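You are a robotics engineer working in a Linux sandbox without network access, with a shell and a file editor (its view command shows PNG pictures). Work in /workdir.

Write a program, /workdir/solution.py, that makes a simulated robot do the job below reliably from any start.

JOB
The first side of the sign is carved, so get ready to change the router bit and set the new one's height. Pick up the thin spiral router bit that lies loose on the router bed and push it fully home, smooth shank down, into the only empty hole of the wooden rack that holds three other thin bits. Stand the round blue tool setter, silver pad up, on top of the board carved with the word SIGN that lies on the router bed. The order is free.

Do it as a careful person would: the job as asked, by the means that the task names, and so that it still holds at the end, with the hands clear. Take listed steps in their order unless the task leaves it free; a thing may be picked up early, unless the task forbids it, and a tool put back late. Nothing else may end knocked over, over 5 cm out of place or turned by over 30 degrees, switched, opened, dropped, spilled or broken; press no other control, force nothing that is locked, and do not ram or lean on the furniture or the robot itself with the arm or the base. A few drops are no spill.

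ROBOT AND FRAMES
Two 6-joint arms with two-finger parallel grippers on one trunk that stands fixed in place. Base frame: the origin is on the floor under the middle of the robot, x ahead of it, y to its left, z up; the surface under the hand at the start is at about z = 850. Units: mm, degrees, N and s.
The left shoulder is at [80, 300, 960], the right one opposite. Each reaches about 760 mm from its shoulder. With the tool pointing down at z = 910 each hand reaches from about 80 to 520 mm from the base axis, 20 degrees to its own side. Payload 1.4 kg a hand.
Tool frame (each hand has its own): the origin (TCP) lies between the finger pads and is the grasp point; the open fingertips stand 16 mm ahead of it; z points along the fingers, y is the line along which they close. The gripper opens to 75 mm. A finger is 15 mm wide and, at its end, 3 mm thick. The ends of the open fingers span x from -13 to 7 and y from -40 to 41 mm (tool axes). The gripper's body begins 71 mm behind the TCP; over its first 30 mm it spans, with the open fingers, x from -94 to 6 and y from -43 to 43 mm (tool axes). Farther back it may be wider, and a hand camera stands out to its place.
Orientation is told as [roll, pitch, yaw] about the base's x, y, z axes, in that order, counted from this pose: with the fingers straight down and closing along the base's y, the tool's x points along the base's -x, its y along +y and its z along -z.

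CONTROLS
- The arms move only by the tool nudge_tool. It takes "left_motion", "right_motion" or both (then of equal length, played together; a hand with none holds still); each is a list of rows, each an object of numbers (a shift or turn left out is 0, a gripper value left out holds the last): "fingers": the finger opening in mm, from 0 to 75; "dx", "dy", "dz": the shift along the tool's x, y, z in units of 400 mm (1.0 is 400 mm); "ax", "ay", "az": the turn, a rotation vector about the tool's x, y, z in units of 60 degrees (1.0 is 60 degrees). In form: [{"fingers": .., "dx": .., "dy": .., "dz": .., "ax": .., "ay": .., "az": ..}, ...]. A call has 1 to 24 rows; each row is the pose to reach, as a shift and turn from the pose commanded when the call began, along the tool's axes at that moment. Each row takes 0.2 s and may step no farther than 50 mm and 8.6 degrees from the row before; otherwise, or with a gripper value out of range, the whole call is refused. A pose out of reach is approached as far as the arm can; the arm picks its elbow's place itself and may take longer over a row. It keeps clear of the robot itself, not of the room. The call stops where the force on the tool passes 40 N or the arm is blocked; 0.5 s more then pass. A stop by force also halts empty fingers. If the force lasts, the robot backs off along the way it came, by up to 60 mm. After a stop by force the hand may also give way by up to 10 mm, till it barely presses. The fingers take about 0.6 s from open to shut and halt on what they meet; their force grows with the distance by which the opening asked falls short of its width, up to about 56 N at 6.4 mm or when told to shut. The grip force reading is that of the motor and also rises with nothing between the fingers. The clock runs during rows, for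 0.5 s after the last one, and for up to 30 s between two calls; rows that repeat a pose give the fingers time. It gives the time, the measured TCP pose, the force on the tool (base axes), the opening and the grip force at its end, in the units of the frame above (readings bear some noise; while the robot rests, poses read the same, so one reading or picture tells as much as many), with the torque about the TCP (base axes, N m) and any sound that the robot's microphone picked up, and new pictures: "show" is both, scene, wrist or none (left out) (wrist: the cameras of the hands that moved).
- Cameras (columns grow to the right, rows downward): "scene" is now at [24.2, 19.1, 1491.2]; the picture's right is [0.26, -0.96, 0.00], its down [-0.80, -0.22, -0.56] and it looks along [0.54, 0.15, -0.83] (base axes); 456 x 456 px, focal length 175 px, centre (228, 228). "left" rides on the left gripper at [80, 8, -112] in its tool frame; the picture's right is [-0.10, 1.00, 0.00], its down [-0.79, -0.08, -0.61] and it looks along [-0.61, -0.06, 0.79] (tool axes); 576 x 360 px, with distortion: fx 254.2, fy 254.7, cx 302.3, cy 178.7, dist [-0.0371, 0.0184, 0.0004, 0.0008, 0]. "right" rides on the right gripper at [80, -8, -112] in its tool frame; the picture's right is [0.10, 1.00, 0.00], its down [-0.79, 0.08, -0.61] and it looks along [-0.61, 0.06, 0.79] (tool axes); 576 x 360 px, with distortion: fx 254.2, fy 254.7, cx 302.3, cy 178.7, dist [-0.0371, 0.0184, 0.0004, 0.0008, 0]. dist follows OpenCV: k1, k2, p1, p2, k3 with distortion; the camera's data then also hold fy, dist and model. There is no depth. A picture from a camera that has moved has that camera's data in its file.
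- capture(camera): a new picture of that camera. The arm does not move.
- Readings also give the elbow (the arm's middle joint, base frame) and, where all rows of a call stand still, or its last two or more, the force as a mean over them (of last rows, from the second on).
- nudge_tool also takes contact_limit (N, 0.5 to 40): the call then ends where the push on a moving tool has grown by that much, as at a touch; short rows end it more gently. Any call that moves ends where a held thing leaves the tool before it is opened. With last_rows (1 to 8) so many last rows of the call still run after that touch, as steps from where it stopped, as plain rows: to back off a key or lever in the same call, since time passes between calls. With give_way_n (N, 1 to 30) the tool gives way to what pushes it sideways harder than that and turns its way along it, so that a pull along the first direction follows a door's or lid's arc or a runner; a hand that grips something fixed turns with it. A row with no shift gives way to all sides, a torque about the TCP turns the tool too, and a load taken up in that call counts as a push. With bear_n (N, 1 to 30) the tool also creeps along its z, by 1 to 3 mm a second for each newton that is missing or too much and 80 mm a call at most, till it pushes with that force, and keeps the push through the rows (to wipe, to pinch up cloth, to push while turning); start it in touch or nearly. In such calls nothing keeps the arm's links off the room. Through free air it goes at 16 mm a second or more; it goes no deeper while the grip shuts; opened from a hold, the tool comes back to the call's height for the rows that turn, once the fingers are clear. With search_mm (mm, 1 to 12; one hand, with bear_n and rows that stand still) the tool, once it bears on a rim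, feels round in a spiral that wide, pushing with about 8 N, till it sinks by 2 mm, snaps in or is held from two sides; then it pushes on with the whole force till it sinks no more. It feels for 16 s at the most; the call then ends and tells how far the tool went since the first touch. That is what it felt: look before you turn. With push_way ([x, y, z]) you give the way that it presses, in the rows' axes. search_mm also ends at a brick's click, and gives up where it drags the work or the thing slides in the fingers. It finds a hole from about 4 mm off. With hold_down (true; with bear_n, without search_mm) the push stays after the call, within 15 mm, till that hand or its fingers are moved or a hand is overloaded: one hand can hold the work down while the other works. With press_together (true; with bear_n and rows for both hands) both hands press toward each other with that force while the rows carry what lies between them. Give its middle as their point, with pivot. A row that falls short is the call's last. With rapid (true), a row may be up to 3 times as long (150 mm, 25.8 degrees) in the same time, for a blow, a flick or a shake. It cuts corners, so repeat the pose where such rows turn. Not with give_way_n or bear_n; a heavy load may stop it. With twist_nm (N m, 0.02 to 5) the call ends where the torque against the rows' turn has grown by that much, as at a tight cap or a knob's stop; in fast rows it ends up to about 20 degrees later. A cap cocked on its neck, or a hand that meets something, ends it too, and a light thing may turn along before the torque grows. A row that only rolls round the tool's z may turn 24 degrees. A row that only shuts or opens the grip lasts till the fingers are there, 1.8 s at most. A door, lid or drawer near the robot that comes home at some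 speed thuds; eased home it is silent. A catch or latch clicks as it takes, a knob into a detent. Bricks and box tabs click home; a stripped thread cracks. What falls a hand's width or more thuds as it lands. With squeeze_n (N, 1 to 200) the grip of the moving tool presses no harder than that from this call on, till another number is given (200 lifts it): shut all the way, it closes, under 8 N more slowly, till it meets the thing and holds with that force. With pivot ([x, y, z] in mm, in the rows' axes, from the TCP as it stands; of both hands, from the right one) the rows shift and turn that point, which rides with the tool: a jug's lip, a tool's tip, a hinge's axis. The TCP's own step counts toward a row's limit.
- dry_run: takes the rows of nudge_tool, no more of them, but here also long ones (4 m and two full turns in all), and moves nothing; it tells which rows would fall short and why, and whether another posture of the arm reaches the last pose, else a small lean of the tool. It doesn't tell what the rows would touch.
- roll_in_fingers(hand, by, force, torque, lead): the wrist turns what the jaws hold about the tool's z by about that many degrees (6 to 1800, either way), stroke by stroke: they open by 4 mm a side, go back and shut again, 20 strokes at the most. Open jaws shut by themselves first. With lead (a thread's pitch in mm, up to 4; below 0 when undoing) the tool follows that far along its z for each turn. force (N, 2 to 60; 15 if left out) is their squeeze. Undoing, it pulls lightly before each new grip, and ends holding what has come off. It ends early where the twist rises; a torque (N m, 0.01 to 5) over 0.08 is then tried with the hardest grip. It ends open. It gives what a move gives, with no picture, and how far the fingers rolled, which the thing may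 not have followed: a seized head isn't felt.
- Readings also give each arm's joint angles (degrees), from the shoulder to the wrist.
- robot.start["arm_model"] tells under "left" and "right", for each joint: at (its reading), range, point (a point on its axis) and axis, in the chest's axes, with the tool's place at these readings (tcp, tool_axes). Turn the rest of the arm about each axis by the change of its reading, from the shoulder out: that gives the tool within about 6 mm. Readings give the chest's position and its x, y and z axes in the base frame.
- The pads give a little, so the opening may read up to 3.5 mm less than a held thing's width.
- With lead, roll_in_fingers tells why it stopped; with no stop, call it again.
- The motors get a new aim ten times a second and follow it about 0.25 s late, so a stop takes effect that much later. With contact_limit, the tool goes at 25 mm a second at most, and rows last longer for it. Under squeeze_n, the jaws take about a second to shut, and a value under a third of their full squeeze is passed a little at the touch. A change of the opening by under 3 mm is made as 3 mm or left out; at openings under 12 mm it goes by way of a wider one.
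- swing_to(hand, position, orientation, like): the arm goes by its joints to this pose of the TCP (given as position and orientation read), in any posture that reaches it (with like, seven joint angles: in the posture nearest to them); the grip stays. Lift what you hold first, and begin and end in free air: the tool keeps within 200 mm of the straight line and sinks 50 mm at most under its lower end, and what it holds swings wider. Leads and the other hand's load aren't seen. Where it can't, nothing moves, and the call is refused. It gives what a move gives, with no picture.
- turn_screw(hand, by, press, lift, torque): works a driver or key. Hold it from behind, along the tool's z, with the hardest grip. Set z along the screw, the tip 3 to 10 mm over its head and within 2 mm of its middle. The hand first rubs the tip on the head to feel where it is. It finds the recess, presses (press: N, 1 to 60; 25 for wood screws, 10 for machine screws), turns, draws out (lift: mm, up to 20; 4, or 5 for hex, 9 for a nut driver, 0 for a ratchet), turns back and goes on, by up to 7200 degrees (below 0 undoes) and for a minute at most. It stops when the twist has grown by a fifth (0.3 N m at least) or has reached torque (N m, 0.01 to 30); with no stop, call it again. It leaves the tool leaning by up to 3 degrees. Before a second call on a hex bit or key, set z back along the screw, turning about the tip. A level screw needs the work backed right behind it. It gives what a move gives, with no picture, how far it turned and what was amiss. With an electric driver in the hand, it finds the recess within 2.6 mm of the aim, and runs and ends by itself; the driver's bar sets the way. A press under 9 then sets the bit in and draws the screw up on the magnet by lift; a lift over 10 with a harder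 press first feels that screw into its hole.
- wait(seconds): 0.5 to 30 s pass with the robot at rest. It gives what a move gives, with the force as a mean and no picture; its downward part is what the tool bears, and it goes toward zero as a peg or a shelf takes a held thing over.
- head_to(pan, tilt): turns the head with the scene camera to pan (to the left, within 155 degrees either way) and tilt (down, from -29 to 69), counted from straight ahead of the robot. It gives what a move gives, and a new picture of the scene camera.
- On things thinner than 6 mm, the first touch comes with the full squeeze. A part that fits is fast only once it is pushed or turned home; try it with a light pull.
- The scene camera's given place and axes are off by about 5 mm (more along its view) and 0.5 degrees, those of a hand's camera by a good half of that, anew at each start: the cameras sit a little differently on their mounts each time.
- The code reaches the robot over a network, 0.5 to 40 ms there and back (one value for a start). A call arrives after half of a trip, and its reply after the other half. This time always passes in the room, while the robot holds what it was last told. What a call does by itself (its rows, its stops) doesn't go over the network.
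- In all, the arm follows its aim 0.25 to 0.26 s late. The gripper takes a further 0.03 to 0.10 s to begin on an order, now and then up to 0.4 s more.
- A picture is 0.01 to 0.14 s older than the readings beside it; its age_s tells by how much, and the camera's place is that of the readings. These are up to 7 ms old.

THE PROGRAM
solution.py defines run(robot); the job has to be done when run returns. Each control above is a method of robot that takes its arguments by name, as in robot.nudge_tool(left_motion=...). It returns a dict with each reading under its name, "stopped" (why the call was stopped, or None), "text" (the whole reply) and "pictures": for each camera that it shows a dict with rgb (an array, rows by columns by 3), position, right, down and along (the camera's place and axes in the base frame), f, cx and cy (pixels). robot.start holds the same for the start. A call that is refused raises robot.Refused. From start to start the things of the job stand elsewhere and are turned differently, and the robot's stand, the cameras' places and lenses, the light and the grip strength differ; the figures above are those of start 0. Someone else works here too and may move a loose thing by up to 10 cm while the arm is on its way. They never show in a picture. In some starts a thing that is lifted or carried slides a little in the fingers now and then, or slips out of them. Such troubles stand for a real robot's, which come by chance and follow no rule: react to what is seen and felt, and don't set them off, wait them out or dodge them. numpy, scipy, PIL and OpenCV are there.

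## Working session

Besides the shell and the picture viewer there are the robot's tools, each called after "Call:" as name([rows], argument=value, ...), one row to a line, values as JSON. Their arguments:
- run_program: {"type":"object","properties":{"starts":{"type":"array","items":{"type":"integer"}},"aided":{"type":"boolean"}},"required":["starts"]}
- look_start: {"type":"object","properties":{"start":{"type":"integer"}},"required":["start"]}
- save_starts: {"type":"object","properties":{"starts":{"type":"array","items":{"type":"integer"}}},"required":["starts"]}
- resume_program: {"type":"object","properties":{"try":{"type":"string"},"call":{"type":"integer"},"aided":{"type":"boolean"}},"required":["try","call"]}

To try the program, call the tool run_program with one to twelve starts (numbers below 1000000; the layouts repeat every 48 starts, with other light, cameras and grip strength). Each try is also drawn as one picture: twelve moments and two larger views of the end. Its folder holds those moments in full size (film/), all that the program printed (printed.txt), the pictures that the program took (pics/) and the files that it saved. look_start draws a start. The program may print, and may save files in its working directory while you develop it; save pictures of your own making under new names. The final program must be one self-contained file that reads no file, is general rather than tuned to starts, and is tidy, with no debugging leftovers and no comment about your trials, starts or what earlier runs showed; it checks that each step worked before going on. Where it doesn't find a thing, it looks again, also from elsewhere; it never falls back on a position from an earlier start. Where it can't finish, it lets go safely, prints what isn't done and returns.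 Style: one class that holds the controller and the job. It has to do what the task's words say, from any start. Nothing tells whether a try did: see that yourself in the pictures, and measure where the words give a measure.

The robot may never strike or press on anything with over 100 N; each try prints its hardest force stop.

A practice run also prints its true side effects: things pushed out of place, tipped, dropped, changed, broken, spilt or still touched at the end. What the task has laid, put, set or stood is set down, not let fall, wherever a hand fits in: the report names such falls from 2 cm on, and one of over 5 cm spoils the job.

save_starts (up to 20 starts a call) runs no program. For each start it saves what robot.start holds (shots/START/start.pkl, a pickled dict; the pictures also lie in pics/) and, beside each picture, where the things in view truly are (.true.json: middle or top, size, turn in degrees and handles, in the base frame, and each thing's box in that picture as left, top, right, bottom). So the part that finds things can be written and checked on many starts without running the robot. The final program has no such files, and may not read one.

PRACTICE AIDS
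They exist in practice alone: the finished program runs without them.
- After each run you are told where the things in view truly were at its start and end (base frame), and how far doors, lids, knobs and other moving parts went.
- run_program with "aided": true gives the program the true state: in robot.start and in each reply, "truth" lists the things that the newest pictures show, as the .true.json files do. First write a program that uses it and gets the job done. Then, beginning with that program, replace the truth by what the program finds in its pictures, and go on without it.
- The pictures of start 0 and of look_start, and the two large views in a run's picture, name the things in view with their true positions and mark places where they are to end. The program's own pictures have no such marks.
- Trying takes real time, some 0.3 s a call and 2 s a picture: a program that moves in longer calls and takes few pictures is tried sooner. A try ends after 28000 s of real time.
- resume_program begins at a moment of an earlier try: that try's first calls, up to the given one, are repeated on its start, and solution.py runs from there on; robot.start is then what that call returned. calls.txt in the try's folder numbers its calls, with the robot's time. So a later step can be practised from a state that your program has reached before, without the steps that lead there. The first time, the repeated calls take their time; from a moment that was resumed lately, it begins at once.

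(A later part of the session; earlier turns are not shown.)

```bash
cd /workdir; sed -n 690,1040p solution.py
```

```text
        self.follow(hand, poses)
        self.steer(hand, place, R)

    def press(self, hand, way, limit, line, about=FINGERTIP, step=3.0, lag=9.0, least=0.0):
        """Moves along a line in small steps until the soft arm falls behind by lag, as it does at a touch.

        The joints' friction lets the arm through in jerks, so it may fall behind by two of those without a touch, and
        by more before it gets going. Over the first part of the way (least) it pushes on against three times the lag."""
        start, trail = self.point(hand, about), [0.0]
        while True:
            off = line - self.point(hand, about)
            self.shift(hand, way * step + np.clip(0.5 * (off - way * (off @ way)), -step, step), pace=step)
            trail.append((self.point(hand, about) - start) @ way)
            if trail[-1] > limit:
                raise RuntimeError("the %s hand met nothing where it felt for it" % hand)
            self.jerk = np.diff(trail).max()
            window = round(max(3 * lag * (trail[-1] < least), 21 * (trail[-1] < 3), 2.2 * self.jerk, lag) / step)
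            if len(trail) > window and trail[-1] - trail[-1 - window] < 0.25 * lag:
                return self.point(hand, about)

    def approach(self, place, R, about):
        """Brings a point of the tool down to a place, or till it rests, in steps that the joints' friction lets through."""
        self.steer("right", np.r_[place[:2], max(place[2] + 8, self.point("right", about)[2])], R, about, pace=6)
        lag = 0.0
        for _ in range(14):
            before = self.point("right", about)
            off = place - before
            if off[2] > -1 or lag > (6 if off[2] > -3 else 15):
                break
            step = min(-0.8 * off[2], 3.0)
            self.shift("right", np.r_[0.7 * off[:2], -step], pace=1.5)
            lag = lag + step if before[2] - self.point("right", about)[2] < 0.35 else 0.0

    def shove(self, hand, goal, way):
        """Pushes along a level way in small steps, keeping to the goal's height, till the fingertip is there."""
        for _ in range(round((goal - self.point(hand)) @ way / 4) + 10):
            off = goal - self.point(hand)
            if off @ way < 1:
                break
            self.shift(hand, np.r_[4 * unit(off[:2]), np.clip(off[2] / 2, -2, 2)], pace=2)

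    def peck(self, goal, about):
        """Lowers a point of the tool gently onto the goal until it rests or has sunk past it; gives where it got to."""
        still = 0
        for _ in range(36):
            before = self.point("right", about)
            off = goal - before
            self.shift("right", np.r_[np.clip(0.7 * off[:2], -0.8, 0.8) * (off[2] < -0.4), -1.2], pace=0.6)
            here = self.point("right", about)
            still = still + 1 if before[2] - here[2] < 0.35 else 0
            if here[2] < goal[2] - 4 or 1.2 * still >= max(3.5, 1.5 * self.jerk) + 5 * (off[2] < -1.5):
                break
        return here

    def grip(self, hand, opening, thing=None, **options):
        """Sets the fingers; with a thing named, they have to hold it from now on."""
        self.holding[hand] = thing
        self.follow(hand, [self.pose(hand)] * 5, fingers=opening, **options)

    def seize(self, hand, thing):
        """Shuts the fingers with all their force; tells whether they have the thing."""
        self.grip(hand, 0, squeeze_n=200)
        self.holding[hand] = thing if WIDTHS[thing][0] < self.width(hand) < WIDTHS[thing][1] else None
        return self.holds(hand)

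    def facing(self, hand, place):
        return heading_of(place - self.arms[hand]["point"][1])

    def least_lean(self, hand, place, heading, low=0):
        """The smallest lean of the tool with which the fingertip gets to this place."""
        for lean in range(low, 48, 2):
            if self.reach(hand, place, tool_axes(heading, lean)) is not None:
                return lean
        raise RuntimeError("a place is out of the %s hand's reach" % hand)

    def within_reach(self, hand, place):
        heading = self.facing(hand, place)
        return self.reach(hand, place - 30 * level(heading), tool_axes(heading, 44)) is not None

    def park(self, hand):
        place, heading = PARKING[hand]
        if np.linalg.norm(self.point(hand) - place) > 40:
            self.travel(hand, np.array(place), tool_axes(heading, 0))

    # Looking

    def look(self, hand):
        """A view from the hand, its camera placed so that the fingertips show where the readings put them."""
        view = make_view(self.robot.capture(camera=hand)["pictures"][hand])
        fingertip, pixels, ranges = self.point(hand), self.tip_pixels[hand], self.tip_ranges[hand]
        if self.width(hand) < 0.6:
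            score, pixel = find_wedge(view, project(view, fingertip), 3.0, 0.29, 0.29)
            pixels += [pixel] * bool(score > 0.92)
        elif self.width(hand) > 70:
            tips = fingertip + np.outer([-1, 1], self.pose(hand)[1][:, 1]) * (self.width(hand) + 3) / 2
            score, distance = range_fingertips(view, tips)
            ranges += [distance] * bool(score > 0.9)
        sight = rays(view, sorted(pixels, key=lambda pixel: pixel[1])[len(pixels) // 2]) if pixels else fingertip - view["t"]
        view["t"] = fingertip - unit(sight) * (np.median(ranges) if ranges else np.linalg.norm(fingertip - view["t"]))
        view["fingertip"] = project(view, fingertip)
        view["hidden"] = hand_mask(view["hue"].shape, view["fingertip"], 0.1 if hand == "right" else -0.1, self.width(hand))
        return view

    def look_at(self, hand, place, gap, aside=0.0, height=CLEAR_HEIGHT):
        """A view with the fingers pointing at the place from this far, as steeply as the arm can."""
        heading = self.facing(hand, place) + aside
        for lean in range(0, 60, 3):
            R = tool_axes(heading, lean)
            if self.reach(hand, place - gap * R[:, 2], R) is not None:
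                self.travel(hand, place - gap * R[:, 2], R, height)
                return self.look(hand)
        raise RuntimeError("a place is out of the %s hand's sight" % hand)

    def sight_fingers(self, hand, opening, sightings):
        """Looks at the fingertips over the bed's bare front strip, in one place after another, till they show clearly."""
        self.grip(hand, opening)
        for along in (-60, 20, -130, 80):
            if not sightings:
                self.look_at(hand, self.behind_edge(35, along if hand == "right" else -along), 50)

    def behind_edge(self, depth, y):
        """The place on the bed this far behind its front edge, at about this y."""
        return self.edge[0] + depth * level(self.edge[1]) + (y - self.edge[0][1]) * level(self.edge[1] + 90)

    def on_bed(self, place, margin=0.0):
        return (place - self.edge[0]) @ level(self.edge[1]) > margin

    def overview(self, attempt=0):
        """With both hands out of the way: a view of the whole bed from the head, in which its front edge shows."""
        for hand in PARKING:
            self.park(hand)
        for pan in np.roll([10, 30, -15], -attempt):
            self.now = self.robot.head_to(pan=float(pan), tilt=52.0)
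            view = make_view(self.now["pictures"]["scene"])
            self.edge = find_front_edge(view, BED, np.array([400.0, -100.0]), 220) or self.edge
            if self.edge:
                return view
        raise RuntimeError("the bed's front edge is not to be seen")

    def sweep(self, hand, centre):
        """Places all over the bed that the hand can look at, the nearest to this centre first."""
        grid = [self.behind_edge(depth, y) for depth in (60, 170, 280) for y in range(-500, 641, 140)]
        grid.sort(key=lambda place: np.linalg.norm(place - centre))
        return [place for place in grid if self.within_reach(hand, place)]

    def boards(self, view, size, tint, hand):
        """The middles of the boards of this kind on the bed and within the hand's reach, in a view of the whole bed."""
        found = find_boards(view, size, tint, self.arms[hand]["point"][1], 700)
        return [middle for _, middle, _ in found if self.on_bed(middle) and self.within_reach(hand, middle)]

    # The tool setter

    def word(self):
        return self.sign["middle"] + self.sign["axes"] @ WORD

    def see_sign(self, near):
        """Takes the sign's pose from views of the left hand; gives the last of them and the sign's pose in it, or None."""
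        for gap, aside in ((135, 0), (135, 0), (155, 12), (155, -12)):
            view = self.look_at("left", near - 55 * level(self.facing("left", near)), gap, aside, BED + 55)
            sign, fingertip = find_sign(view, near), self.point("left")
            if sign is None:
                break
            middle = fingertip + levelling(sign) @ (sign["middle"] - fingertip)
            if sign["frame"] > 0.62 and np.linalg.norm(middle - near) < 45:
                self.sign = as_board(middle, heading_of(sign["axes"][:, 0]))
                return view, sign
            near = np.r_[middle[:2], near[2]]
            if not self.within_reach("left", near):
                break
        return None

    def setter_is_on_sign(self, places):
        """Looks for the sign at these places; tells whether the setter stands on its word, whose letters bear it level."""
        view, sign = next(filter(None, map(self.see_sign, places)), (None, None))
        if sign is None:
            raise RuntimeError("the sign is not to be seen")
        foot = find_setter(view)
        if foot is None:
            return False
        eye, off = (view["t"] - sign["middle"]) @ sign["axes"], (foot - sign["middle"]) @ sign["axes"]
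        off = eye + (off - eye) * eye[2] / (eye[2] - off[2]) - WORD
        return bool(abs(off[0]) < 30 and abs(off[1]) < 14)

    def off_sign(self, place):
        """How far a place lies outside the sign's outline, and the way out from there."""
        local = ((place - self.sign["middle"]) @ self.sign["axes"])[:2]
        beyond = np.abs(local) - SIGN[:2] / 2
        out = unit(beyond if beyond.min() > 0 else beyond == beyond.max())
        return out @ beyond, self.sign["axes"][:, :2] @ (out * np.sign(local))

    def push_off_sign(self, foot, first):
        """Pushes a setter that leans on the sign's edge, or leaves no room for a finger, away; gives about where to.

        The shut fingertips feel for the sign's top behind it. Far in they may land in the carving, so they rise more."""
        gap, way = self.off_sign(foot)
        if not self.on_bed(foot + 50 * way, 30):
            way = level(self.edge[1] + 90) * np.sign(way @ level(self.edge[1] + 90))
        start, stroke, heading = foot - 38 * way, 70 - max(gap, 10), self.facing("left", foot)
        leans = [self.least_lean("left", start + far * way + 40 * UP, heading, self.setter_lean) for far in (0, stroke + 10)]
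        self.grip("left", 0)
        self.travel("left", start + 38 * UP, tool_axes(heading, max(leans)), foot[2] + 38)
        touch = self.press("left", -UP, 60, start)
        self.shift("left", 8 * UP)
        self.shove("left", touch + stroke * way + (7.0 if first and gap < 22 else 2.0) * UP, way)
        self.shift("left", 40 * UP - 8 * way, pace=10)
        self.grip("left", 75)
        return np.r_[(foot + (stroke - 15) * way)[:2], BED]

    def take_setter(self, foot):
        """Comes down round the setter until the fingers touch, centres them by sight and grips it by its rim."""
        sure, pushes = False, 0
        for _ in range(9):
            heading = self.facing("left", foot)
            R = tool_axes(heading, self.least_lean("left", foot, heading, self.setter_lean))
            back = level(heading) * np.interp(self.setter_lean, [0, 15, 40], [6.5, 6.0, 2.0])
            self.travel("left", foot - back + 38 * UP, R, foot[2] + 38)
            seen = find_setter(self.look("left"))
            if seen is None:
                break
            if np.linalg.norm(seen - foot) > 12:
                foot, sure = seen, False
                continue
            if pushes < 3 and -10 < self.off_sign(seen)[0] < 42:
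                foot, sure, pushes = self.push_off_sign(seen, pushes == 0), False, pushes + 1
                continue
            touch = self.press("left", -UP, 60, (foot if sure else seen) - back)
            foot, sure = find_setter(self.look("left"), 0.4), True
            if foot is None:
                break
            off = (foot - back - touch) @ turn(UP * heading)
            if abs(off[0]) < 4.5 and abs(off[1]) < 7 and off[2] > -11:
                self.setter_place = np.r_[foot[:2], touch[2]]
                self.grip("left", 0, "setter", squeeze_n=200)
                return
        raise RuntimeError("the fingers didn't get round the setter")

    def set_setter_down(self, place):
        """Lowers the setter till it stands, the hand leaning as it did when it took it, and lets go."""
        heading, over = self.facing("left", place), place + 32 * UP
        self.travel("left", over, tool_axes(heading, self.least_lean("left", over, heading, self.setter_lean)), over[2])
        self.press("left", -UP, 70, place - 4 * level(heading))
        self.shift("left", 5 * UP)
        self.grip("left", 75)
        self.shift("left", 50 * UP, pace=10)

    def stand_setter(self, attempt):
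        self.grip("left", 75)
        if attempt == 0 and self.sign and self.setter_is_on_sign([self.sign["middle"]]):
            return
        view = self.overview(attempt)
        signs = self.boards(view, SIGN, 1, "left")
        spots = find_blue_spots(view, np.array([520.0, 180.0]), 420)
        spots = [spot for spot in spots if self.on_bed(spot) and self.within_reach("left", spot)]
        if self.setter_is_on_sign(signs[:2] + self.sweep("left", self.point("left"))[attempt % 2::2]):
            return
        self.sight_fingers("left", 75, self.tip_ranges["left"])
        for spot in spots[:3] + self.sweep("left", self.word()):
            view = self.look_at("left", spot, 130, [0, 15, -15][attempt % 3])
            foot = find_setter(view)
            if foot is not None and self.on_bed(foot, -25):
                break
        else:
            raise RuntimeError("the setter is not to be seen")
        ends = [(np.r_[place[:2], BED + 45], self.facing("left", place)) for place in (foot, self.word())]
        self.setter_lean = max(self.least_lean("left", place + 15 * level(heading), heading) for place, heading in ends)
        self.take_setter(foot)
        self.set_setter_down(self.word())
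        if not self.setter_is_on_sign([self.sign["middle"]]):
            raise RuntimeError("the setter is not seen standing on the sign's word")

    # The rack

    def hole(self):
        return self.rack["middle"] + SLOTS[self.slot] * self.rack["axes"][:, 0]

    def see_rack(self, view, near):
        """Takes the pose of a rack with three bits, or four once it is known, from a view of the right hand."""
        for _, middle, yaw in find_boards(view, RACK, -1, near, 130)[:2]:
            axes = turn(UP * yaw)
            if self.rack and axes[:, 0] @ self.rack["axes"][:, 0] < 0:
                axes = turn(UP * 180) @ axes
            rack = fit_board(view, RACK, middle, axes, SLOTS)
            if rack is None or rack["tint"] > -0.025:
                continue
            empty = np.flatnonzero(rack["stems"] < 0.25)
            if len(empty) == 1 and rack["holes"][empty[0]] > 0.3:
                self.rack, self.slot = rack, int(empty[0])
                return True
            if self.rack and set(empty) <= {self.slot} and np.linalg.norm(rack["middle"] - near) < 50:
                self.rack = rack
                return True
        return False

    def refit_rack(self, view):
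        """Takes the rack's pose anew from a close view in which the fingers may hide the hole; tells whether it is seen."""
        filled = [i != self.slot for i in range(len(SLOTS))]
        for off in [np.zeros(3)] + [view["R"] @ level(heading) * 12 for heading in range(0, 360, 60)]:
            rack = fit_board(view, RACK, self.rack["middle"] + off, self.rack["axes"], SLOTS, filled)
            stems = np.sort(rack["stems"][filled]) if rack else np.zeros(3)
            if stems[1] > 0.3 and np.linalg.norm(rack["middle"] - self.rack["middle"]) < (26 if stems[0] > 0.08 else 14):
                self.rack = rack
                return True
        return False

    def watch_rack(self):
        """A view from the right hand, with the rack's pose taken from it."""
        view = self.look("right")
        if not self.refit_rack(view):
            raise RuntimeError("the rack is not seen under the bit")
        return view

    def locate_rack(self, attempt=0):
        """Looks for the rack where it was, then wherever the head sees such a board; gives the view that shows it."""
        self.grip("right", 75)
        for from_head in (False, True)[self.rack is None:]:
            places = self.boards(self.overview(attempt), RACK, -1, "right")[:3] if from_head else [self.rack["middle"]]
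            for place in places:
                view = self.look_at("right", place + 15 * level(self.facing("right", place)), 90, [0, 15, -15][attempt % 3])
                if self.see_rack(view, place):
                    return view
        raise RuntimeError("the rack is not to be seen")

    def from_rack(self, places):
        ends = self.rack["middle"] + np.outer(SLOTS[[0, -1]], self.rack["axes"][:, 0])
        return segment_distance(np.array(places)[:, :2], *ends[:, :2])

    # Finding and taking the bit

    def clear_spot(self, depth):
        """A place before the right arm, this far behind the bed's edge, away from the rack and the loose bit."""
        places = [self.behind_edge(depth, y) for y in (-220, -160, -280, -100, -340)]
        room = self.from_rack(places)
        if self.bit_place is not None and not self.holding["right"]:
            room = np.minimum(room, np.linalg.norm(np.array(places) - self.bit_place, axis=1))
        return places[int(np.argmax(np.minimum(room, 80)))]

    def bits_in(self, view):
        """The loose bits within reach in a view; what is seen through the row of standing bits doesn't count."""
        found = []
        for ends in find_bits(view, BED):
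            middle = ends.mean(0)
            sight = [on_level(view, project(view, middle), BED + z) for z in range(10, 50, 5)]
            if self.on_bed(middle, -20) and self.from_rack(sight).min() > 15 and self.within_reach("right", middle):
                found.append(ends)
        return found

    def make_room(self, view, ends):
        """If a finger doesn't fit between this bit and the rack, slides the rack a little away from it, once only."""
        if self.rack_slid or self.from_rack(ends).min() > 70:
            return
        self.see_rack(view, self.rack["middle"])
```

```bash
cd /workdir; sed -n 1040,1400p solution.py
```

```text
        self.see_rack(view, self.rack["middle"])
        if self.from_rack(np.linspace(*ends, 5)).min() < RACK[1] / 2 + 14:
            along = unit(self.rack["axes"][:, 0] * [1, 1, 0])
            self.slide_rack(along * np.sign(along @ (self.rack["middle"] - ends.mean(0))))

    def slide_rack(self, way, distance=26.0):
        """Feels for the rack's top at one end, then pushes that end's face with the shut fingertips, well over the bed."""
        self.locate_rack()
        self.grip("right", 0)
        end = self.rack["middle"] - RACK[0] / 2 * way
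        heading = self.facing("right", end)
        R = tool_axes(heading, self.least_lean("right", end + 30 * level(heading), heading))
        self.travel("right", end + 15 * way + 30 * UP, R, BED + 60)
        end[2] = self.press("right", -UP, 55, end + 15 * way)[2] - 0.4 * RACK[2]
        self.shift("right", 24 * UP, pace=8)
        self.shift("right", -34 * way, pace=8)
        self.approach(end - 19 * way, R, FINGERTIP)
        self.rack_slid = True
        self.shove("right", end + (distance - 5) * way, way)
        self.shift("right", 55 * UP - 12 * way, pace=8)
        self.rack["middle"] += distance * way
        self.locate_rack()
        self.grip("right", 0)

    def examine_bit(self, ends):
        """Looks closely at what seems to be the bit: its fluted end and its other end, or None."""
        evidence = 0.0
        for gap, aside in ((62, 0), (38, 20), (38, -20), (30, 0)):
            middle = ends.mean(0)
            view = self.look_at("right", middle + 22 * level(self.facing("right", middle)), gap, aside, BED + 55)
            seen = sorted(self.bits_in(view), key=lambda e: np.linalg.norm(e.mean(0) - middle))
            if not seen or np.linalg.norm(seen[0].mean(0) - middle) > 130:
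                return None
            moved = np.linalg.norm(seen[0].mean(0) - middle) > 25
            ends = seen[0] if (seen[0][1] - seen[0][0]) @ (ends[1] - ends[0]) > 0 else seen[0][::-1]
            evidence = 0.0 if moved else evidence + flutes_first(view, ends)
            self.make_room(view, ends)
            if abs(evidence) > 0.9:
                break
        return ends if evidence >= 0 else ends[::-1]

    def search_views(self, view):
        """This view, then views of the bit's last place, of the rack's free end from both sides, and of all the bed."""
        centre = self.rack["middle"] - RACK[2] * UP if self.bit_place is None else self.bit_place
        yield view
        yield self.look_at("right", centre, 120)
        for aside in (-30, 30):
            yield self.look_at("right", self.hole(), 75, aside)
        for place in self.sweep("right", centre):
            yield self.look_at("right", place, 120)

    def locate_bit(self, first_view):
        """Searches for the loose bit: its fluted end and its other end."""
        for view in self.search_views(first_view):
            for rough in self.bits_in(view)[:2]:
                self.make_room(view, rough)
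                ends = self.examine_bit(rough)
                if ends is not None:
                    self.bit_place = ends.mean(0)
                    return ends
        raise RuntimeError("the loose bit is not to be seen")

    def can_pinch(self, place, heading, lean):
        """Whether the hand gets to the place in this attitude, with its camera clear of the rack."""
        R = tool_axes(heading, lean)
        camera = place + R @ (CAMERA_CORNER - FINGERTIP)
        return (level(heading) @ level(self.facing("right", place)) > -0.2
                and (camera[2] > BED + 60 or self.from_rack([camera])[0] > 55)
                and all(self.reach("right", place + UP * z, R) is not None for z in (0, 30)))

    def free_sight(self, ends, heading, lean):
        """How far the camera's lines of sight to these ends pass by the rack and its bits, with the hand between them."""
        eye = ends.mean(0) + tool_axes(heading, lean) @ (CAMERA_CORNER - FINGERTIP)
        lines = np.concatenate([np.linspace(end, eye, 40) for end in ends])
        return (self.from_rack(lines) - np.interp(lines[:, 2] - BED, [20, 24, 44, 54], [27, 8, 8, -50])).min()

    def lift_bit(self, lying):
        """Lifts the bit, whose ends lay so from the fingertip as the fingers shut; gives its ends in the tool's axes."""
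        R = self.pose("right")[1]
        self.shift("right", 40 * UP, -2 * R[:, 1], pace=4)
        return FINGERTIP + lying @ R * [1, 0, 1] / np.linalg.norm(unit(lying[1] - lying[0]) @ R[:, ::2])

    def pinch_bit(self, ends, at, slack, heading, lean):
        """Grips the bit this far from its fluted end, touching the bed astride it; gives its ends in the tool's axes."""
        R = tool_axes(heading, lean)
        slant = abs(unit(ends[1] - ends[0]) @ R[:, 1])
        room = min(38 + 35 * slant, max(14.0, 2 * self.from_rack(ends).min() - 58))
        relief = 5.0

        def aim():
            return ends[0] + at * unit(ends[1] - ends[0])

        for attempt in range(7):
            self.travel("right", aim() + 24 * UP, R, BED + (24 if np.linalg.norm(aim() - self.point("right")) < 45 else 55))
            self.grip("right", room)
            if attempt == 0:
                ends = ends + sideways_to_bit(self.look("right"), ends)
                self.steer("right", aim() + 24 * UP, R, pace=6)
            self.press("right", -UP, 50, aim())
            self.shift("right", relief * UP, pace=3)
            touch = self.point("right")
            ends = gauge_bit(self.look("right"), ends, touch)
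            if ends is None:
                break
            off = (aim() - touch) @ turn(UP * heading)
            if abs(off[0]) < slack and abs(off[1]) < 5:
                if self.seize("right", "bit"):
                    return self.lift_bit(ends - touch)
                self.grip("right", room)
                relief /= 2
        raise RuntimeError("the fingers didn't get astride the bit")

    def lay_bit(self, roll=None):
        """Lays the bit flat in a clear spot, letting it turn in the fingers as it meets the bed."""
        place = self.clear_spot(65)
        heading = self.facing("right", place)
        lean = self.least_lean("right", place + 40 * level(heading) + 85 * UP, heading)
        R = tool_axes(heading, PICK_LEAN) if roll is None else tool_axes(heading, lean, roll)
        way = unit(unit(R[:, 0] * [1, 1, 0]) - UP)
        self.travel("right", place - 56 * way, R)
        self.grip("right", 0, "bit", squeeze_n=EASED_GRIP)
        self.bit_place = self.press("right", way, 90, place, least=46.0)
        self.shift("right", -5 * way)
        self.grip("right", 16, squeeze_n=200)
        self.shift("right", 40 * UP, pace=8)

    def take_bit(self, ends):
        """Lifts the bit by its flutes and gives its ends in the tool's axes, or only lays it so that this can be done."""
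        axis = heading_of(ends[1] - ends[0])
        for lean, off in product(PICK_LEAN + np.array([0, 5, 9]), (0, 12, -12, 24, -24)):
            if self.can_pinch(ends[0], axis + off, lean) and self.free_sight(ends, axis + off, lean) > 10:
                return self.pinch_bit(ends, PINCH_AT, 2.0, axis + off, lean)

        def cost(grasp):
            lean, off, flip = grasp
            return lean + 1.5 * abs(off) + flip / 20 - 3 * min(10, self.free_sight(ends, axis + off + flip, lean))

        for lean, off, flip in sorted(product(range(0, 49, 6), range(-45, 46, 15), (0, 180)), key=cost):
            if self.can_pinch(ends.mean(0), axis + off + flip, lean):
                self.pinch_bit(ends, BIT_LENGTH / 2, 6.0, axis + off + flip, lean)
                self.lay_bit(-100.0 if flip else 0.0)
                return None
        raise RuntimeError("the bit lies where the hand can't take it")

    def ledge(self):
        """A point of the rack's near top edge beside the empty hole, the way across the rack from it, and the way up."""
        along, across, up = self.rack["axes"].T
        across = across * np.sign(across @ level(self.facing("right", self.hole())))
        return self.hole() + 8 * np.sign(SLOTS[self.slot]) * along - RACK[1] / 2 * across, across, up

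    def rest_bit(self, held):
        """Lays the bit across the rack's top with its flutes out over the edge; gives the tool's axes for that."""
        for height in (40,) + (16, 2) * 4:
            edge, across, up = self.ledge()
            R = levelling(self.rack).T @ tool_axes(heading_of(across), PICK_LEAN + 2)
            place = edge - OVERHANG * across + height * up
            if height > 30:
                self.travel("right", place - 15 * across, R, BED + 55)
            elif height > 10:
                self.steer("right", place, R, held[0], pace=6)
            else:
                self.approach(place, R, held[0])
            self.watch_rack()
            edge, across, up = self.ledge()
            off = np.array([across, np.cross(up, across), up]) @ (self.point("right", held[0]) - edge)
            if -2.0 < off[0] + OVERHANG < 2.8 and abs(off[1]) < 3.5 and off[2] < 4.6:
                self.grip("right", 20)
                return R
        raise RuntimeError("the bit didn't get onto the rack's edge")

    def regrip_bit(self, R):
        """Takes the flutes, which stand out over the rack's edge, deep between the fingers, where they can't turn.

        Gives the bit's ends in the tool's axes, and whether they stood out far enough for more than a pinch. The shut
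        fingers hide the shank, so its end is measured just before, and again if the hand slides as they shut."""
        overhangs, gap = [], 10.0
        for attempt in range(7):
            view, fingertip = self.look("right"), self.point("right")
            self.refit_rack(view)
            edge, across, up = self.ledge()
            ends = find_resting_bit(view, edge, across, up)
            if ends is not None:
                overhangs.append((edge - ends[0]) @ across)
                tail, depth = (ends[0] - fingertip) @ across, (ends[0] - fingertip) @ up
                deep = -8.5 < tail < 1.2 * depth - 4 and 3.5 < depth < 9.5
                short = np.median(overhangs) < 8.5 and tail < -3 and depth > -0.5 if attempt else overhangs[0] < 10
                gap += 2.0 * (attempt > 0 and depth < 4.5)
                if deep or short:
                    caught = self.seize("right", "bit")
                    if caught and (not deep or abs((self.point("right") - fingertip) @ view["R"][:, 1]) < 0.5):
                        return self.lift_bit(ends - self.point("right")), deep
                    self.grip("right", 20)
                    if caught:
                        continue
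                    gap -= 3.0
            overhang = np.median(overhangs or [OVERHANG])
            before = 2.5 if overhang < 8.5 else np.clip(gap, overhang - 5, overhang + 0.5)
            place = edge - before * across + 0.6 * up
            self.shift("right", 16 * UP, pace=5)
            self.approach(place + 2 * up, R, FINGERTIP)
            self.peck(place, FINGERTIP)
        self.grip("right", 0, "bit", squeeze_n=200)
        raise RuntimeError("the fingers didn't get round the flutes")

    def hold_bit_fast(self, held):
        """Changes the pinch for a deep grip; gives the bit's ends in the tool's axes."""
        for _ in range(4):
            held, deep = self.regrip_bit(self.rest_bit(held))
            if deep:
                return held
        raise RuntimeError("the fingers didn't get round the flutes")

    # Racking the bit

    def racking_axes(self, held):
        """The tool's axes that stand the held bit on its shank, with the hand off the rack and far from its joints' ends."""
        lean = 90 - lean_of(held)
        outward, best = self.rack["axes"][:, 0] * np.sign(SLOTS[self.slot]), (-np.inf, None)
        for heading in range(-120, 121, 3):
            R = tool_axes(heading, lean, 180)
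            if self.from_rack([self.hole() - 130 * level(heading)])[0] > 60:
                spare = min(self.spare("right", self.hole() + z * UP, R) for z in (0, 70))
                best = max(best, (spare - 10 * np.sign(level(heading) @ outward), heading, R), key=lambda choice: choice[0])
        if best[1] is None:
            raise RuntimeError("the hole is out of the right hand's reach")
        return best[2]

    def bring_bit_over_hole(self, held):
        """Carries the bit over the hole and squares it to the rack; gives the tool's axes for that."""
        for aside in (0, 40, -40, 0):
            expected, R = self.hole(), self.racking_axes(held)
            self.travel("right", expected + 70 * UP - 40 * level(heading_of(R[:, 2]) + aside), R, BED + 105)
            view = self.look("right")
            seen = self.see_rack(view, self.rack["middle"]) and self.refit_rack(view)
            if seen and np.linalg.norm(self.hole() - expected) < 40:
                break
        else:
            raise RuntimeError("the rack is not seen under the bit")
        for height in (32, 24):
            self.steer("right", self.hole() + height * UP, R, held[1], pace=8)
            self.watch_rack()
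            axes = self.pose("right")[1]
            tilt = np.degrees(np.cross(axes @ unit(held[0] - held[1]), self.rack["axes"][:, 2]))
            R = turn(np.clip(tilt, -10, 10)) @ axes
        return R

    def off_hole(self, about):
        """By sight: how far a point of the bit is beside the hole if level with the rack's top, and how far over that."""
        view = self.watch_rack()
        point, up = self.point("right", about), self.rack["axes"][:, 2]
        height, sight = (point - self.hole()) @ up, point - view["t"]
        return point - sight * height / (sight @ up) - self.hole(), height

    def find_hole(self, about, R):
        """Pecks where the hole most likely is, by sight and by where it was missed, until the bit sinks in."""
        beside = self.hole() + 8 * self.rack["axes"][:, 0] * np.sign(SLOTS[self.slot])
        self.steer("right", beside + 20 * UP, R, about, pace=5)
        here = self.press("right", -UP, 42, beside, about, step=1.5, lag=8.0, least=9.0)
        grid = np.stack([*np.meshgrid(*[np.arange(-4, 4.01, 0.1)] * 2), np.zeros((81, 81))], -1)
        chance = np.exp(-0.5 * ((grid[..., :2] / [0.9, 0.6]) ** 2).sum(-1))
        grid, tops, aim, drift = grid @ turn(UP * heading_of(R[:, 2])).T, [], np.zeros(3), np.zeros(3)
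        for count in range(PECKS):
            off = self.off_hole(about)[0]
            chance *= 1 - 0.7 * np.exp(-(np.linalg.norm(grid - off, axis=-1) / 0.55) ** 2)
            drift += 0.3 * np.clip(off - aim, -1, 1) * (count > 1)
            tops.append(here[2])
            aim = grid.reshape(-1, 3)[np.argmax(blur(chance, 5.0))]
            mouth = np.r_[(here - off + aim - drift)[:2], np.median(tops[-5:])]
            self.shift("right", 22 * UP, pace=8)
            self.approach(mouth + 4 * UP, R, about)
            here = self.peck(mouth, about)
            if here[2] < mouth[2] - 3:
                return np.r_[here[:2], mouth[2]]
        raise RuntimeError("the bit didn't find the hole")

    def push_home(self, mouth, held):
        """Pushes the bit down the hole, makes sure by sight that it is in it, and lets go."""
        depth = mouth[2] - self.press("right", -UP, 22, mouth, held[1], step=2.0, lag=16.0)[2]
        off, height = self.off_hole(held[1] + depth * unit(held[0] - held[1]))
        if depth < 12 or height > 9 or np.linalg.norm(off) > 2.5:
            raise RuntimeError("the bit didn't go down the hole")
        self.shift("right", 12 * UP, pace=4)
        self.grip("right", 20)
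        self.shift("right", 45 * UP, pace=8)

    def standing_height(self, view):
        """How far the bit in the hole that was empty stands out of the rack, or None if there is none."""
        heights = np.arange(0, BIT_LENGTH + 1)
        line = project(view, self.hole() + np.outer(heights, self.rack["axes"][:, 2]))
        ends = trace_rod(view, line[0], line[-1], 3, 0.12) if self.rack["stems"][self.slot] > 0.25 else None
        return None if ends is None else heights[np.argmin(np.linalg.norm(line - ends[1], axis=1))]

    def rack_bit(self, attempt):
        view = self.locate_rack(attempt)
        if self.rack["stems"][self.slot] < 0.25:
            self.sight_fingers("right", 75, self.tip_ranges["right"])
            self.sight_fingers("right", 0, self.tip_pixels["right"])
            ends = self.locate_bit(view)
            for _ in range(3):
                held = self.take_bit(ends)
                if held is not None:
                    break
                self.grip("right", 0)
                ends = self.locate_bit(self.look_at("right", self.bit_place, 90))
            else:
                raise RuntimeError("the bit can't be laid the right way round")
            held = self.hold_bit_fast(held)
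            self.push_home(self.find_hole(held[1], self.bring_bit_over_hole(held)), held)
            view = self.locate_rack(attempt)
        height = self.standing_height(view)
        if height is None or abs(height - BIT_OUT) > 4:
            raise RuntimeError("the bit is not seen fully home in the rack")

    # The whole job

    def let_go(self, hand):
        """Sets down what the hand still holds and lifts the hand clear."""
        if not self.holds(hand):
            if self.holding[hand] == "bit":
                self.bit_place = np.r_[self.point(hand)[:2], BED]
            self.holding[hand] = None
        elif self.holding[hand] == "setter":
            self.set_setter_down(self.setter_place)
        else:
            self.shift(hand, 30 * UP, pace=4)
            self.lay_bit()
        self.rise(hand)

    def persist(self, step, hand, attempts):
        """Tries a step until it works; gives what went wrong last if it never does."""
        trouble = None
        for attempt in range(attempts):
            try:
                self.let_go(hand)
                step(attempt)
                return None
            except (RuntimeError, self.robot.Refused) as error:
                trouble = str(error)
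        return trouble

    def run(self):
        self.persist(self.stand_setter, "left", 10)
        trouble = self.persist(self.rack_bit, "right", 8)
        if trouble:
            print("Not done: the spiral bit is not home in the rack (%s)." % trouble)
        trouble = self.persist(self.stand_setter, "left", 4)  # only looks, if the setter still stands there
        if trouble:
            print("Not done: the tool setter does not stand on the sign (%s)." % trouble)
        for hand in PARKING:
            self.persist(lambda attempt: self.rise(hand, BED + 140), hand, 3)


def run(robot):
    Job(robot).run()
```

Call:
run_program(starts=[1000,1001])

```text
start 1000: the program ran to its end; ended at 300 s after 276 calls; force stops 0; side effects: none; picture: runs/051_start1000/film.png
truly, at the start (base frame, mm): front bit rack hole top [530.0, -228.0, 854.0], turned 180.0 degrees; tool setter middle [484.0, 131.0, 858.0], turned -150.0 degrees; carved sign middle [497.0, 337.0, 856.0], turned -58.0 degrees; ball-nose router bit middle [530.0, -284.0, 873.0], turned 180.0 degrees; bit rack middle [530.0, -270.0, 860.0], turned 180.0 degrees; engraving router bit middle [530.0, -256.0, 873.0], turned 180.0 degrees; tool setter pad middle [484.0, 131.0, 868.0], slid to -0.0 (shut 0.0, open 3.0); hold-down clamp middle [711.0, 221.0, 860.0], turned 91.0 degrees; collet spanner middle [723.0, -298.0, 852.0], turned 0.0 degrees; locating pin middle [660.0, -75.0, 876.0], turned -90.0 degrees; locating pin middle [690.0, -75.0, 876.0], turned -90.0 degrees; pin block middle [705.0, -75.0, 860.0], turned -90.0 degrees; locating pin middle [720.0, -75.0, 876.0], turned -90.0 degrees; marker pen middle [794.0, -178.0, 859.0], turned -84.0 degrees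; start key middle [790.0, -522.0, 903.0], slid to -0.0 (shut 0.0, open 3.0)
truly, at the end (base frame, mm): spiral router bit middle [530.0, -229.0, 873.0], turned -171.0 degrees; front bit rack hole top [529.0, -229.0, 854.0], turned -180.0 degrees; tool setter middle [498.0, 330.0, 870.0], turned -114.0 degrees; carved sign middle [497.0, 337.0, 856.0], turned -58.0 degrees; engraving router bit middle [530.0, -257.0, 873.0], turned -180.0 degrees; ball-nose router bit middle [530.0, -285.0, 873.0], turned -180.0 degrees; fine router bit middle [530.0, -313.0, 873.0], turned -180.0 degrees; bit rack middle [530.0, -271.0, 860.0], turned -180.0 degrees; tool setter pad middle [498.0, 330.0, 880.0], slid to -0.0 (shut 0.0, open 3.0); forward jog key middle [670.0, -403.0, 903.0], slid to -0.0 (shut 0.0, open 3.0); down jog key middle [666.0, -458.0, 903.0], slid to -0.0 (shut 0.0, open 3.0); collet spanner middle [723.0, -298.0, 852.0], turned 0.0 degrees; right jog key middle [695.0, -430.0, 903.0], slid to -0.0 (shut 0.0, open 3.0); locating pin middle [660.0, -75.0, 876.0], turned -90.0 degrees; locating pin middle [690.0, -75.0, 876.0], turned -90.0 degrees; up jog key middle [722.0, -458.0, 903.0], slid to -0.0 (shut 0.0, open 3.0)
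truly, parts that move: tool setter pad slides from 0 (shut) to 3 (open) mm: -0 at the start, -0 to -0 on the way, -0 at the end; start key slides from 0 (shut) to 3 (open) mm: -0 at the start, -0 to -0 on the way, -0 at the end; program dial turns from 0 (shut) to 180 (open) degrees: 180 at the start, 180 to 180 on the way, 180 at the end; pause key slides from 0 (shut) to 3 (open) mm: -0 at the start, -0 to -0 on the way, -0 at the end; forward jog key slides from 0 (shut) to 3 (open) mm: -0 at the start, -0 to -0 on the way, -0 at the end; right jog key slides from 0 (shut) to 3 (open) mm: -0 at the start, -0 to -0 on the way, -0 at the end; down jog key slides from 0 (shut) to 3 (open) mm: -0 at the start, -0 to -0 on the way, -0 at the end; up jog key slides from 0 (shut) to 3 (open) mm: -0 at the start, -0 to -0 on the way, -0 at the end

start 1001: the program ran to its end; ended at 342 s after 311 calls; force stops 0; side effects: none; picture: runs/051_start1001/film.png
truly, at the start (base frame, mm): front bit rack hole top [530.0, -228.0, 854.0], turned 180.0 degrees; tool setter middle [596.0, 159.0, 858.0], turned 80.0 degrees; carved sign middle [470.0, 467.0, 856.0], turned -71.0 degrees; ball-nose router bit middle [530.0, -284.0, 873.0], turned 180.0 degrees; bit rack middle [530.0, -270.0, 860.0], turned 180.0 degrees; engraving router bit middle [530.0, -256.0, 873.0], turned 180.0 degrees; tool setter pad middle [596.0, 159.0, 868.0], slid to -0.0 (shut 0.0, open 3.0); forward jog key middle [670.0, -403.0, 903.0], slid to -0.0 (shut 0.0, open 3.0); down jog key middle [666.0, -458.0, 903.0], slid to -0.0 (shut 0.0, open 3.0); wing nut middle [709.0, 221.0, 876.0], turned -90.0 degrees; right jog key middle [695.0, -430.0, 903.0], slid to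 -0.0 (shut 0.0, open 3.0); hold-down clamp middle [711.0, 221.0, 860.0], turned 91.0 degrees; collet spanner middle [723.0, -298.0, 852.0], turned 0.0 degrees; locating pin middle [660.0, -75.0, 876.0], turned -90.0 degrees; program dial middle [685.0, -515.0, 909.0], turned to 180.0 degrees (shut 0.0, open 180.0); locating pin middle [690.0, -75.0, 876.0], turned -90.0 degrees
truly, at the end (base frame, mm): spiral router bit middle [530.0, -229.0, 873.0], turned -124.0 degrees; front bit rack hole top [530.0, -229.0, 854.0], turned -180.0 degrees; tool setter middle [466.0, 460.0, 870.0], turned 120.0 degrees; carved sign middle [470.0, 467.0, 856.0], turned -71.0 degrees; ball-nose router bit middle [530.0, -285.0, 873.0], turned -180.0 degrees; engraving router bit middle [530.0, -257.0, 873.0], turned -180.0 degrees; fine router bit middle [530.0, -313.0, 873.0], turned -180.0 degrees; bit rack middle [530.0, -271.0, 860.0], turned -180.0 degrees; tool setter pad middle [466.0, 460.0, 880.0], slid to -0.0 (shut 0.0, open 3.0); forward jog key middle [670.0, -403.0, 903.0], slid to -0.0 (shut 0.0, open 3.0); down jog key middle [666.0, -458.0, 903.0], slid to -0.0 (shut 0.0, open 3.0); right jog key middle [695.0, -430.0, 903.0], slid to -0.0 (shut 0.0, open 3.0); collet spanner middle [723.0, -298.0, 852.0], turned 0.0 degrees; up jog key middle [722.0, -458.0, 903.0], slid to -0.0 (shut 0.0, open 3.0); program dial middle [685.0, -515.0, 909.0], turned to 180.0 degrees (shut 0.0, open 180.0); pin block middle [705.0, -75.0, 860.0], turned -90.0 degrees
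truly, parts that move: tool setter pad slides from 0 (shut) to 3 (open) mm: -0 at the start, -0 to -0 on the way, -0 at the end; forward jog key slides from 0 (shut) to 3 (open) mm: -0 at the start, -0 to -0 on the way, -0 at the end; down jog key slides from 0 (shut) to 3 (open) mm: -0 at the start, -0 to -0 on the way, -0 at the end; right jog key slides from 0 (shut) to 3 (open) mm: -0 at the start, -0 to -0 on the way, -0 at the end; program dial turns from 0 (shut) to 180 (open) degrees: 180 at the start, 180 to 180 on the way, 180 at the end; up jog key slides from 0 (shut) to 3 (open) mm: -0 at the start, -0 to -0 on the way, -0 at the end; left jog key slides from 0 (shut) to 3 (open) mm: -0 at the start, -0 to -0 on the way, -0 at the end; back jog key slides from 0 (shut) to 3 (open) mm: -0 at the start, -0 to -0 on the way, -0 at the end
```

View /workdir/runs/051_start1000/film.png

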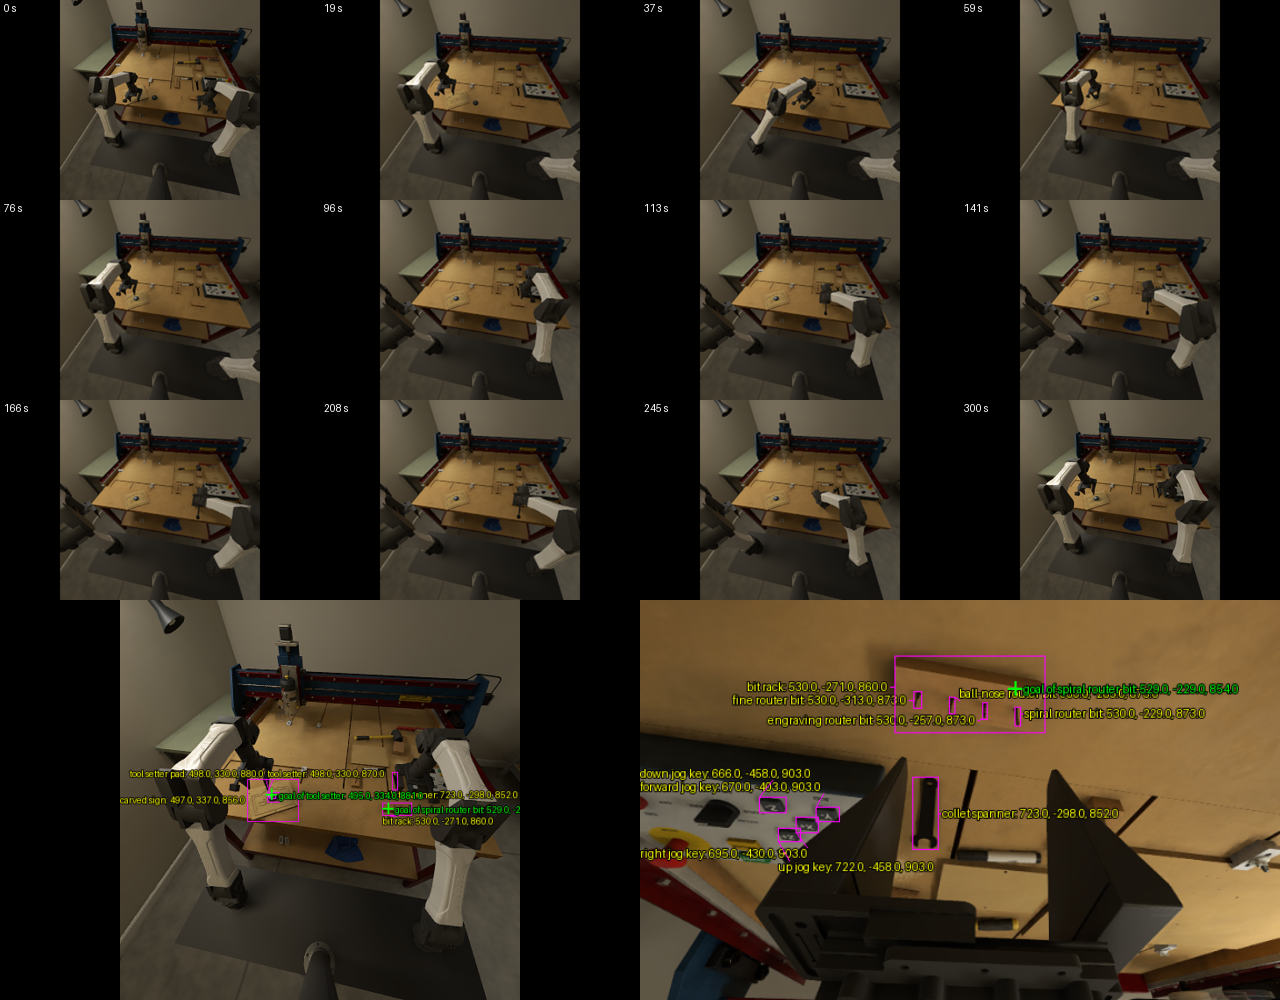

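```bash
cd /workdir; for d in runs/051_*; do echo $d; cat $d/printed.txt; done; md5sum solution.py; cp solution.py old/final_1.py
```

```text
runs/051_start1000
runs/051_start1001
7a647e569761e921f634dc08e4d2feb1  solution.py
```

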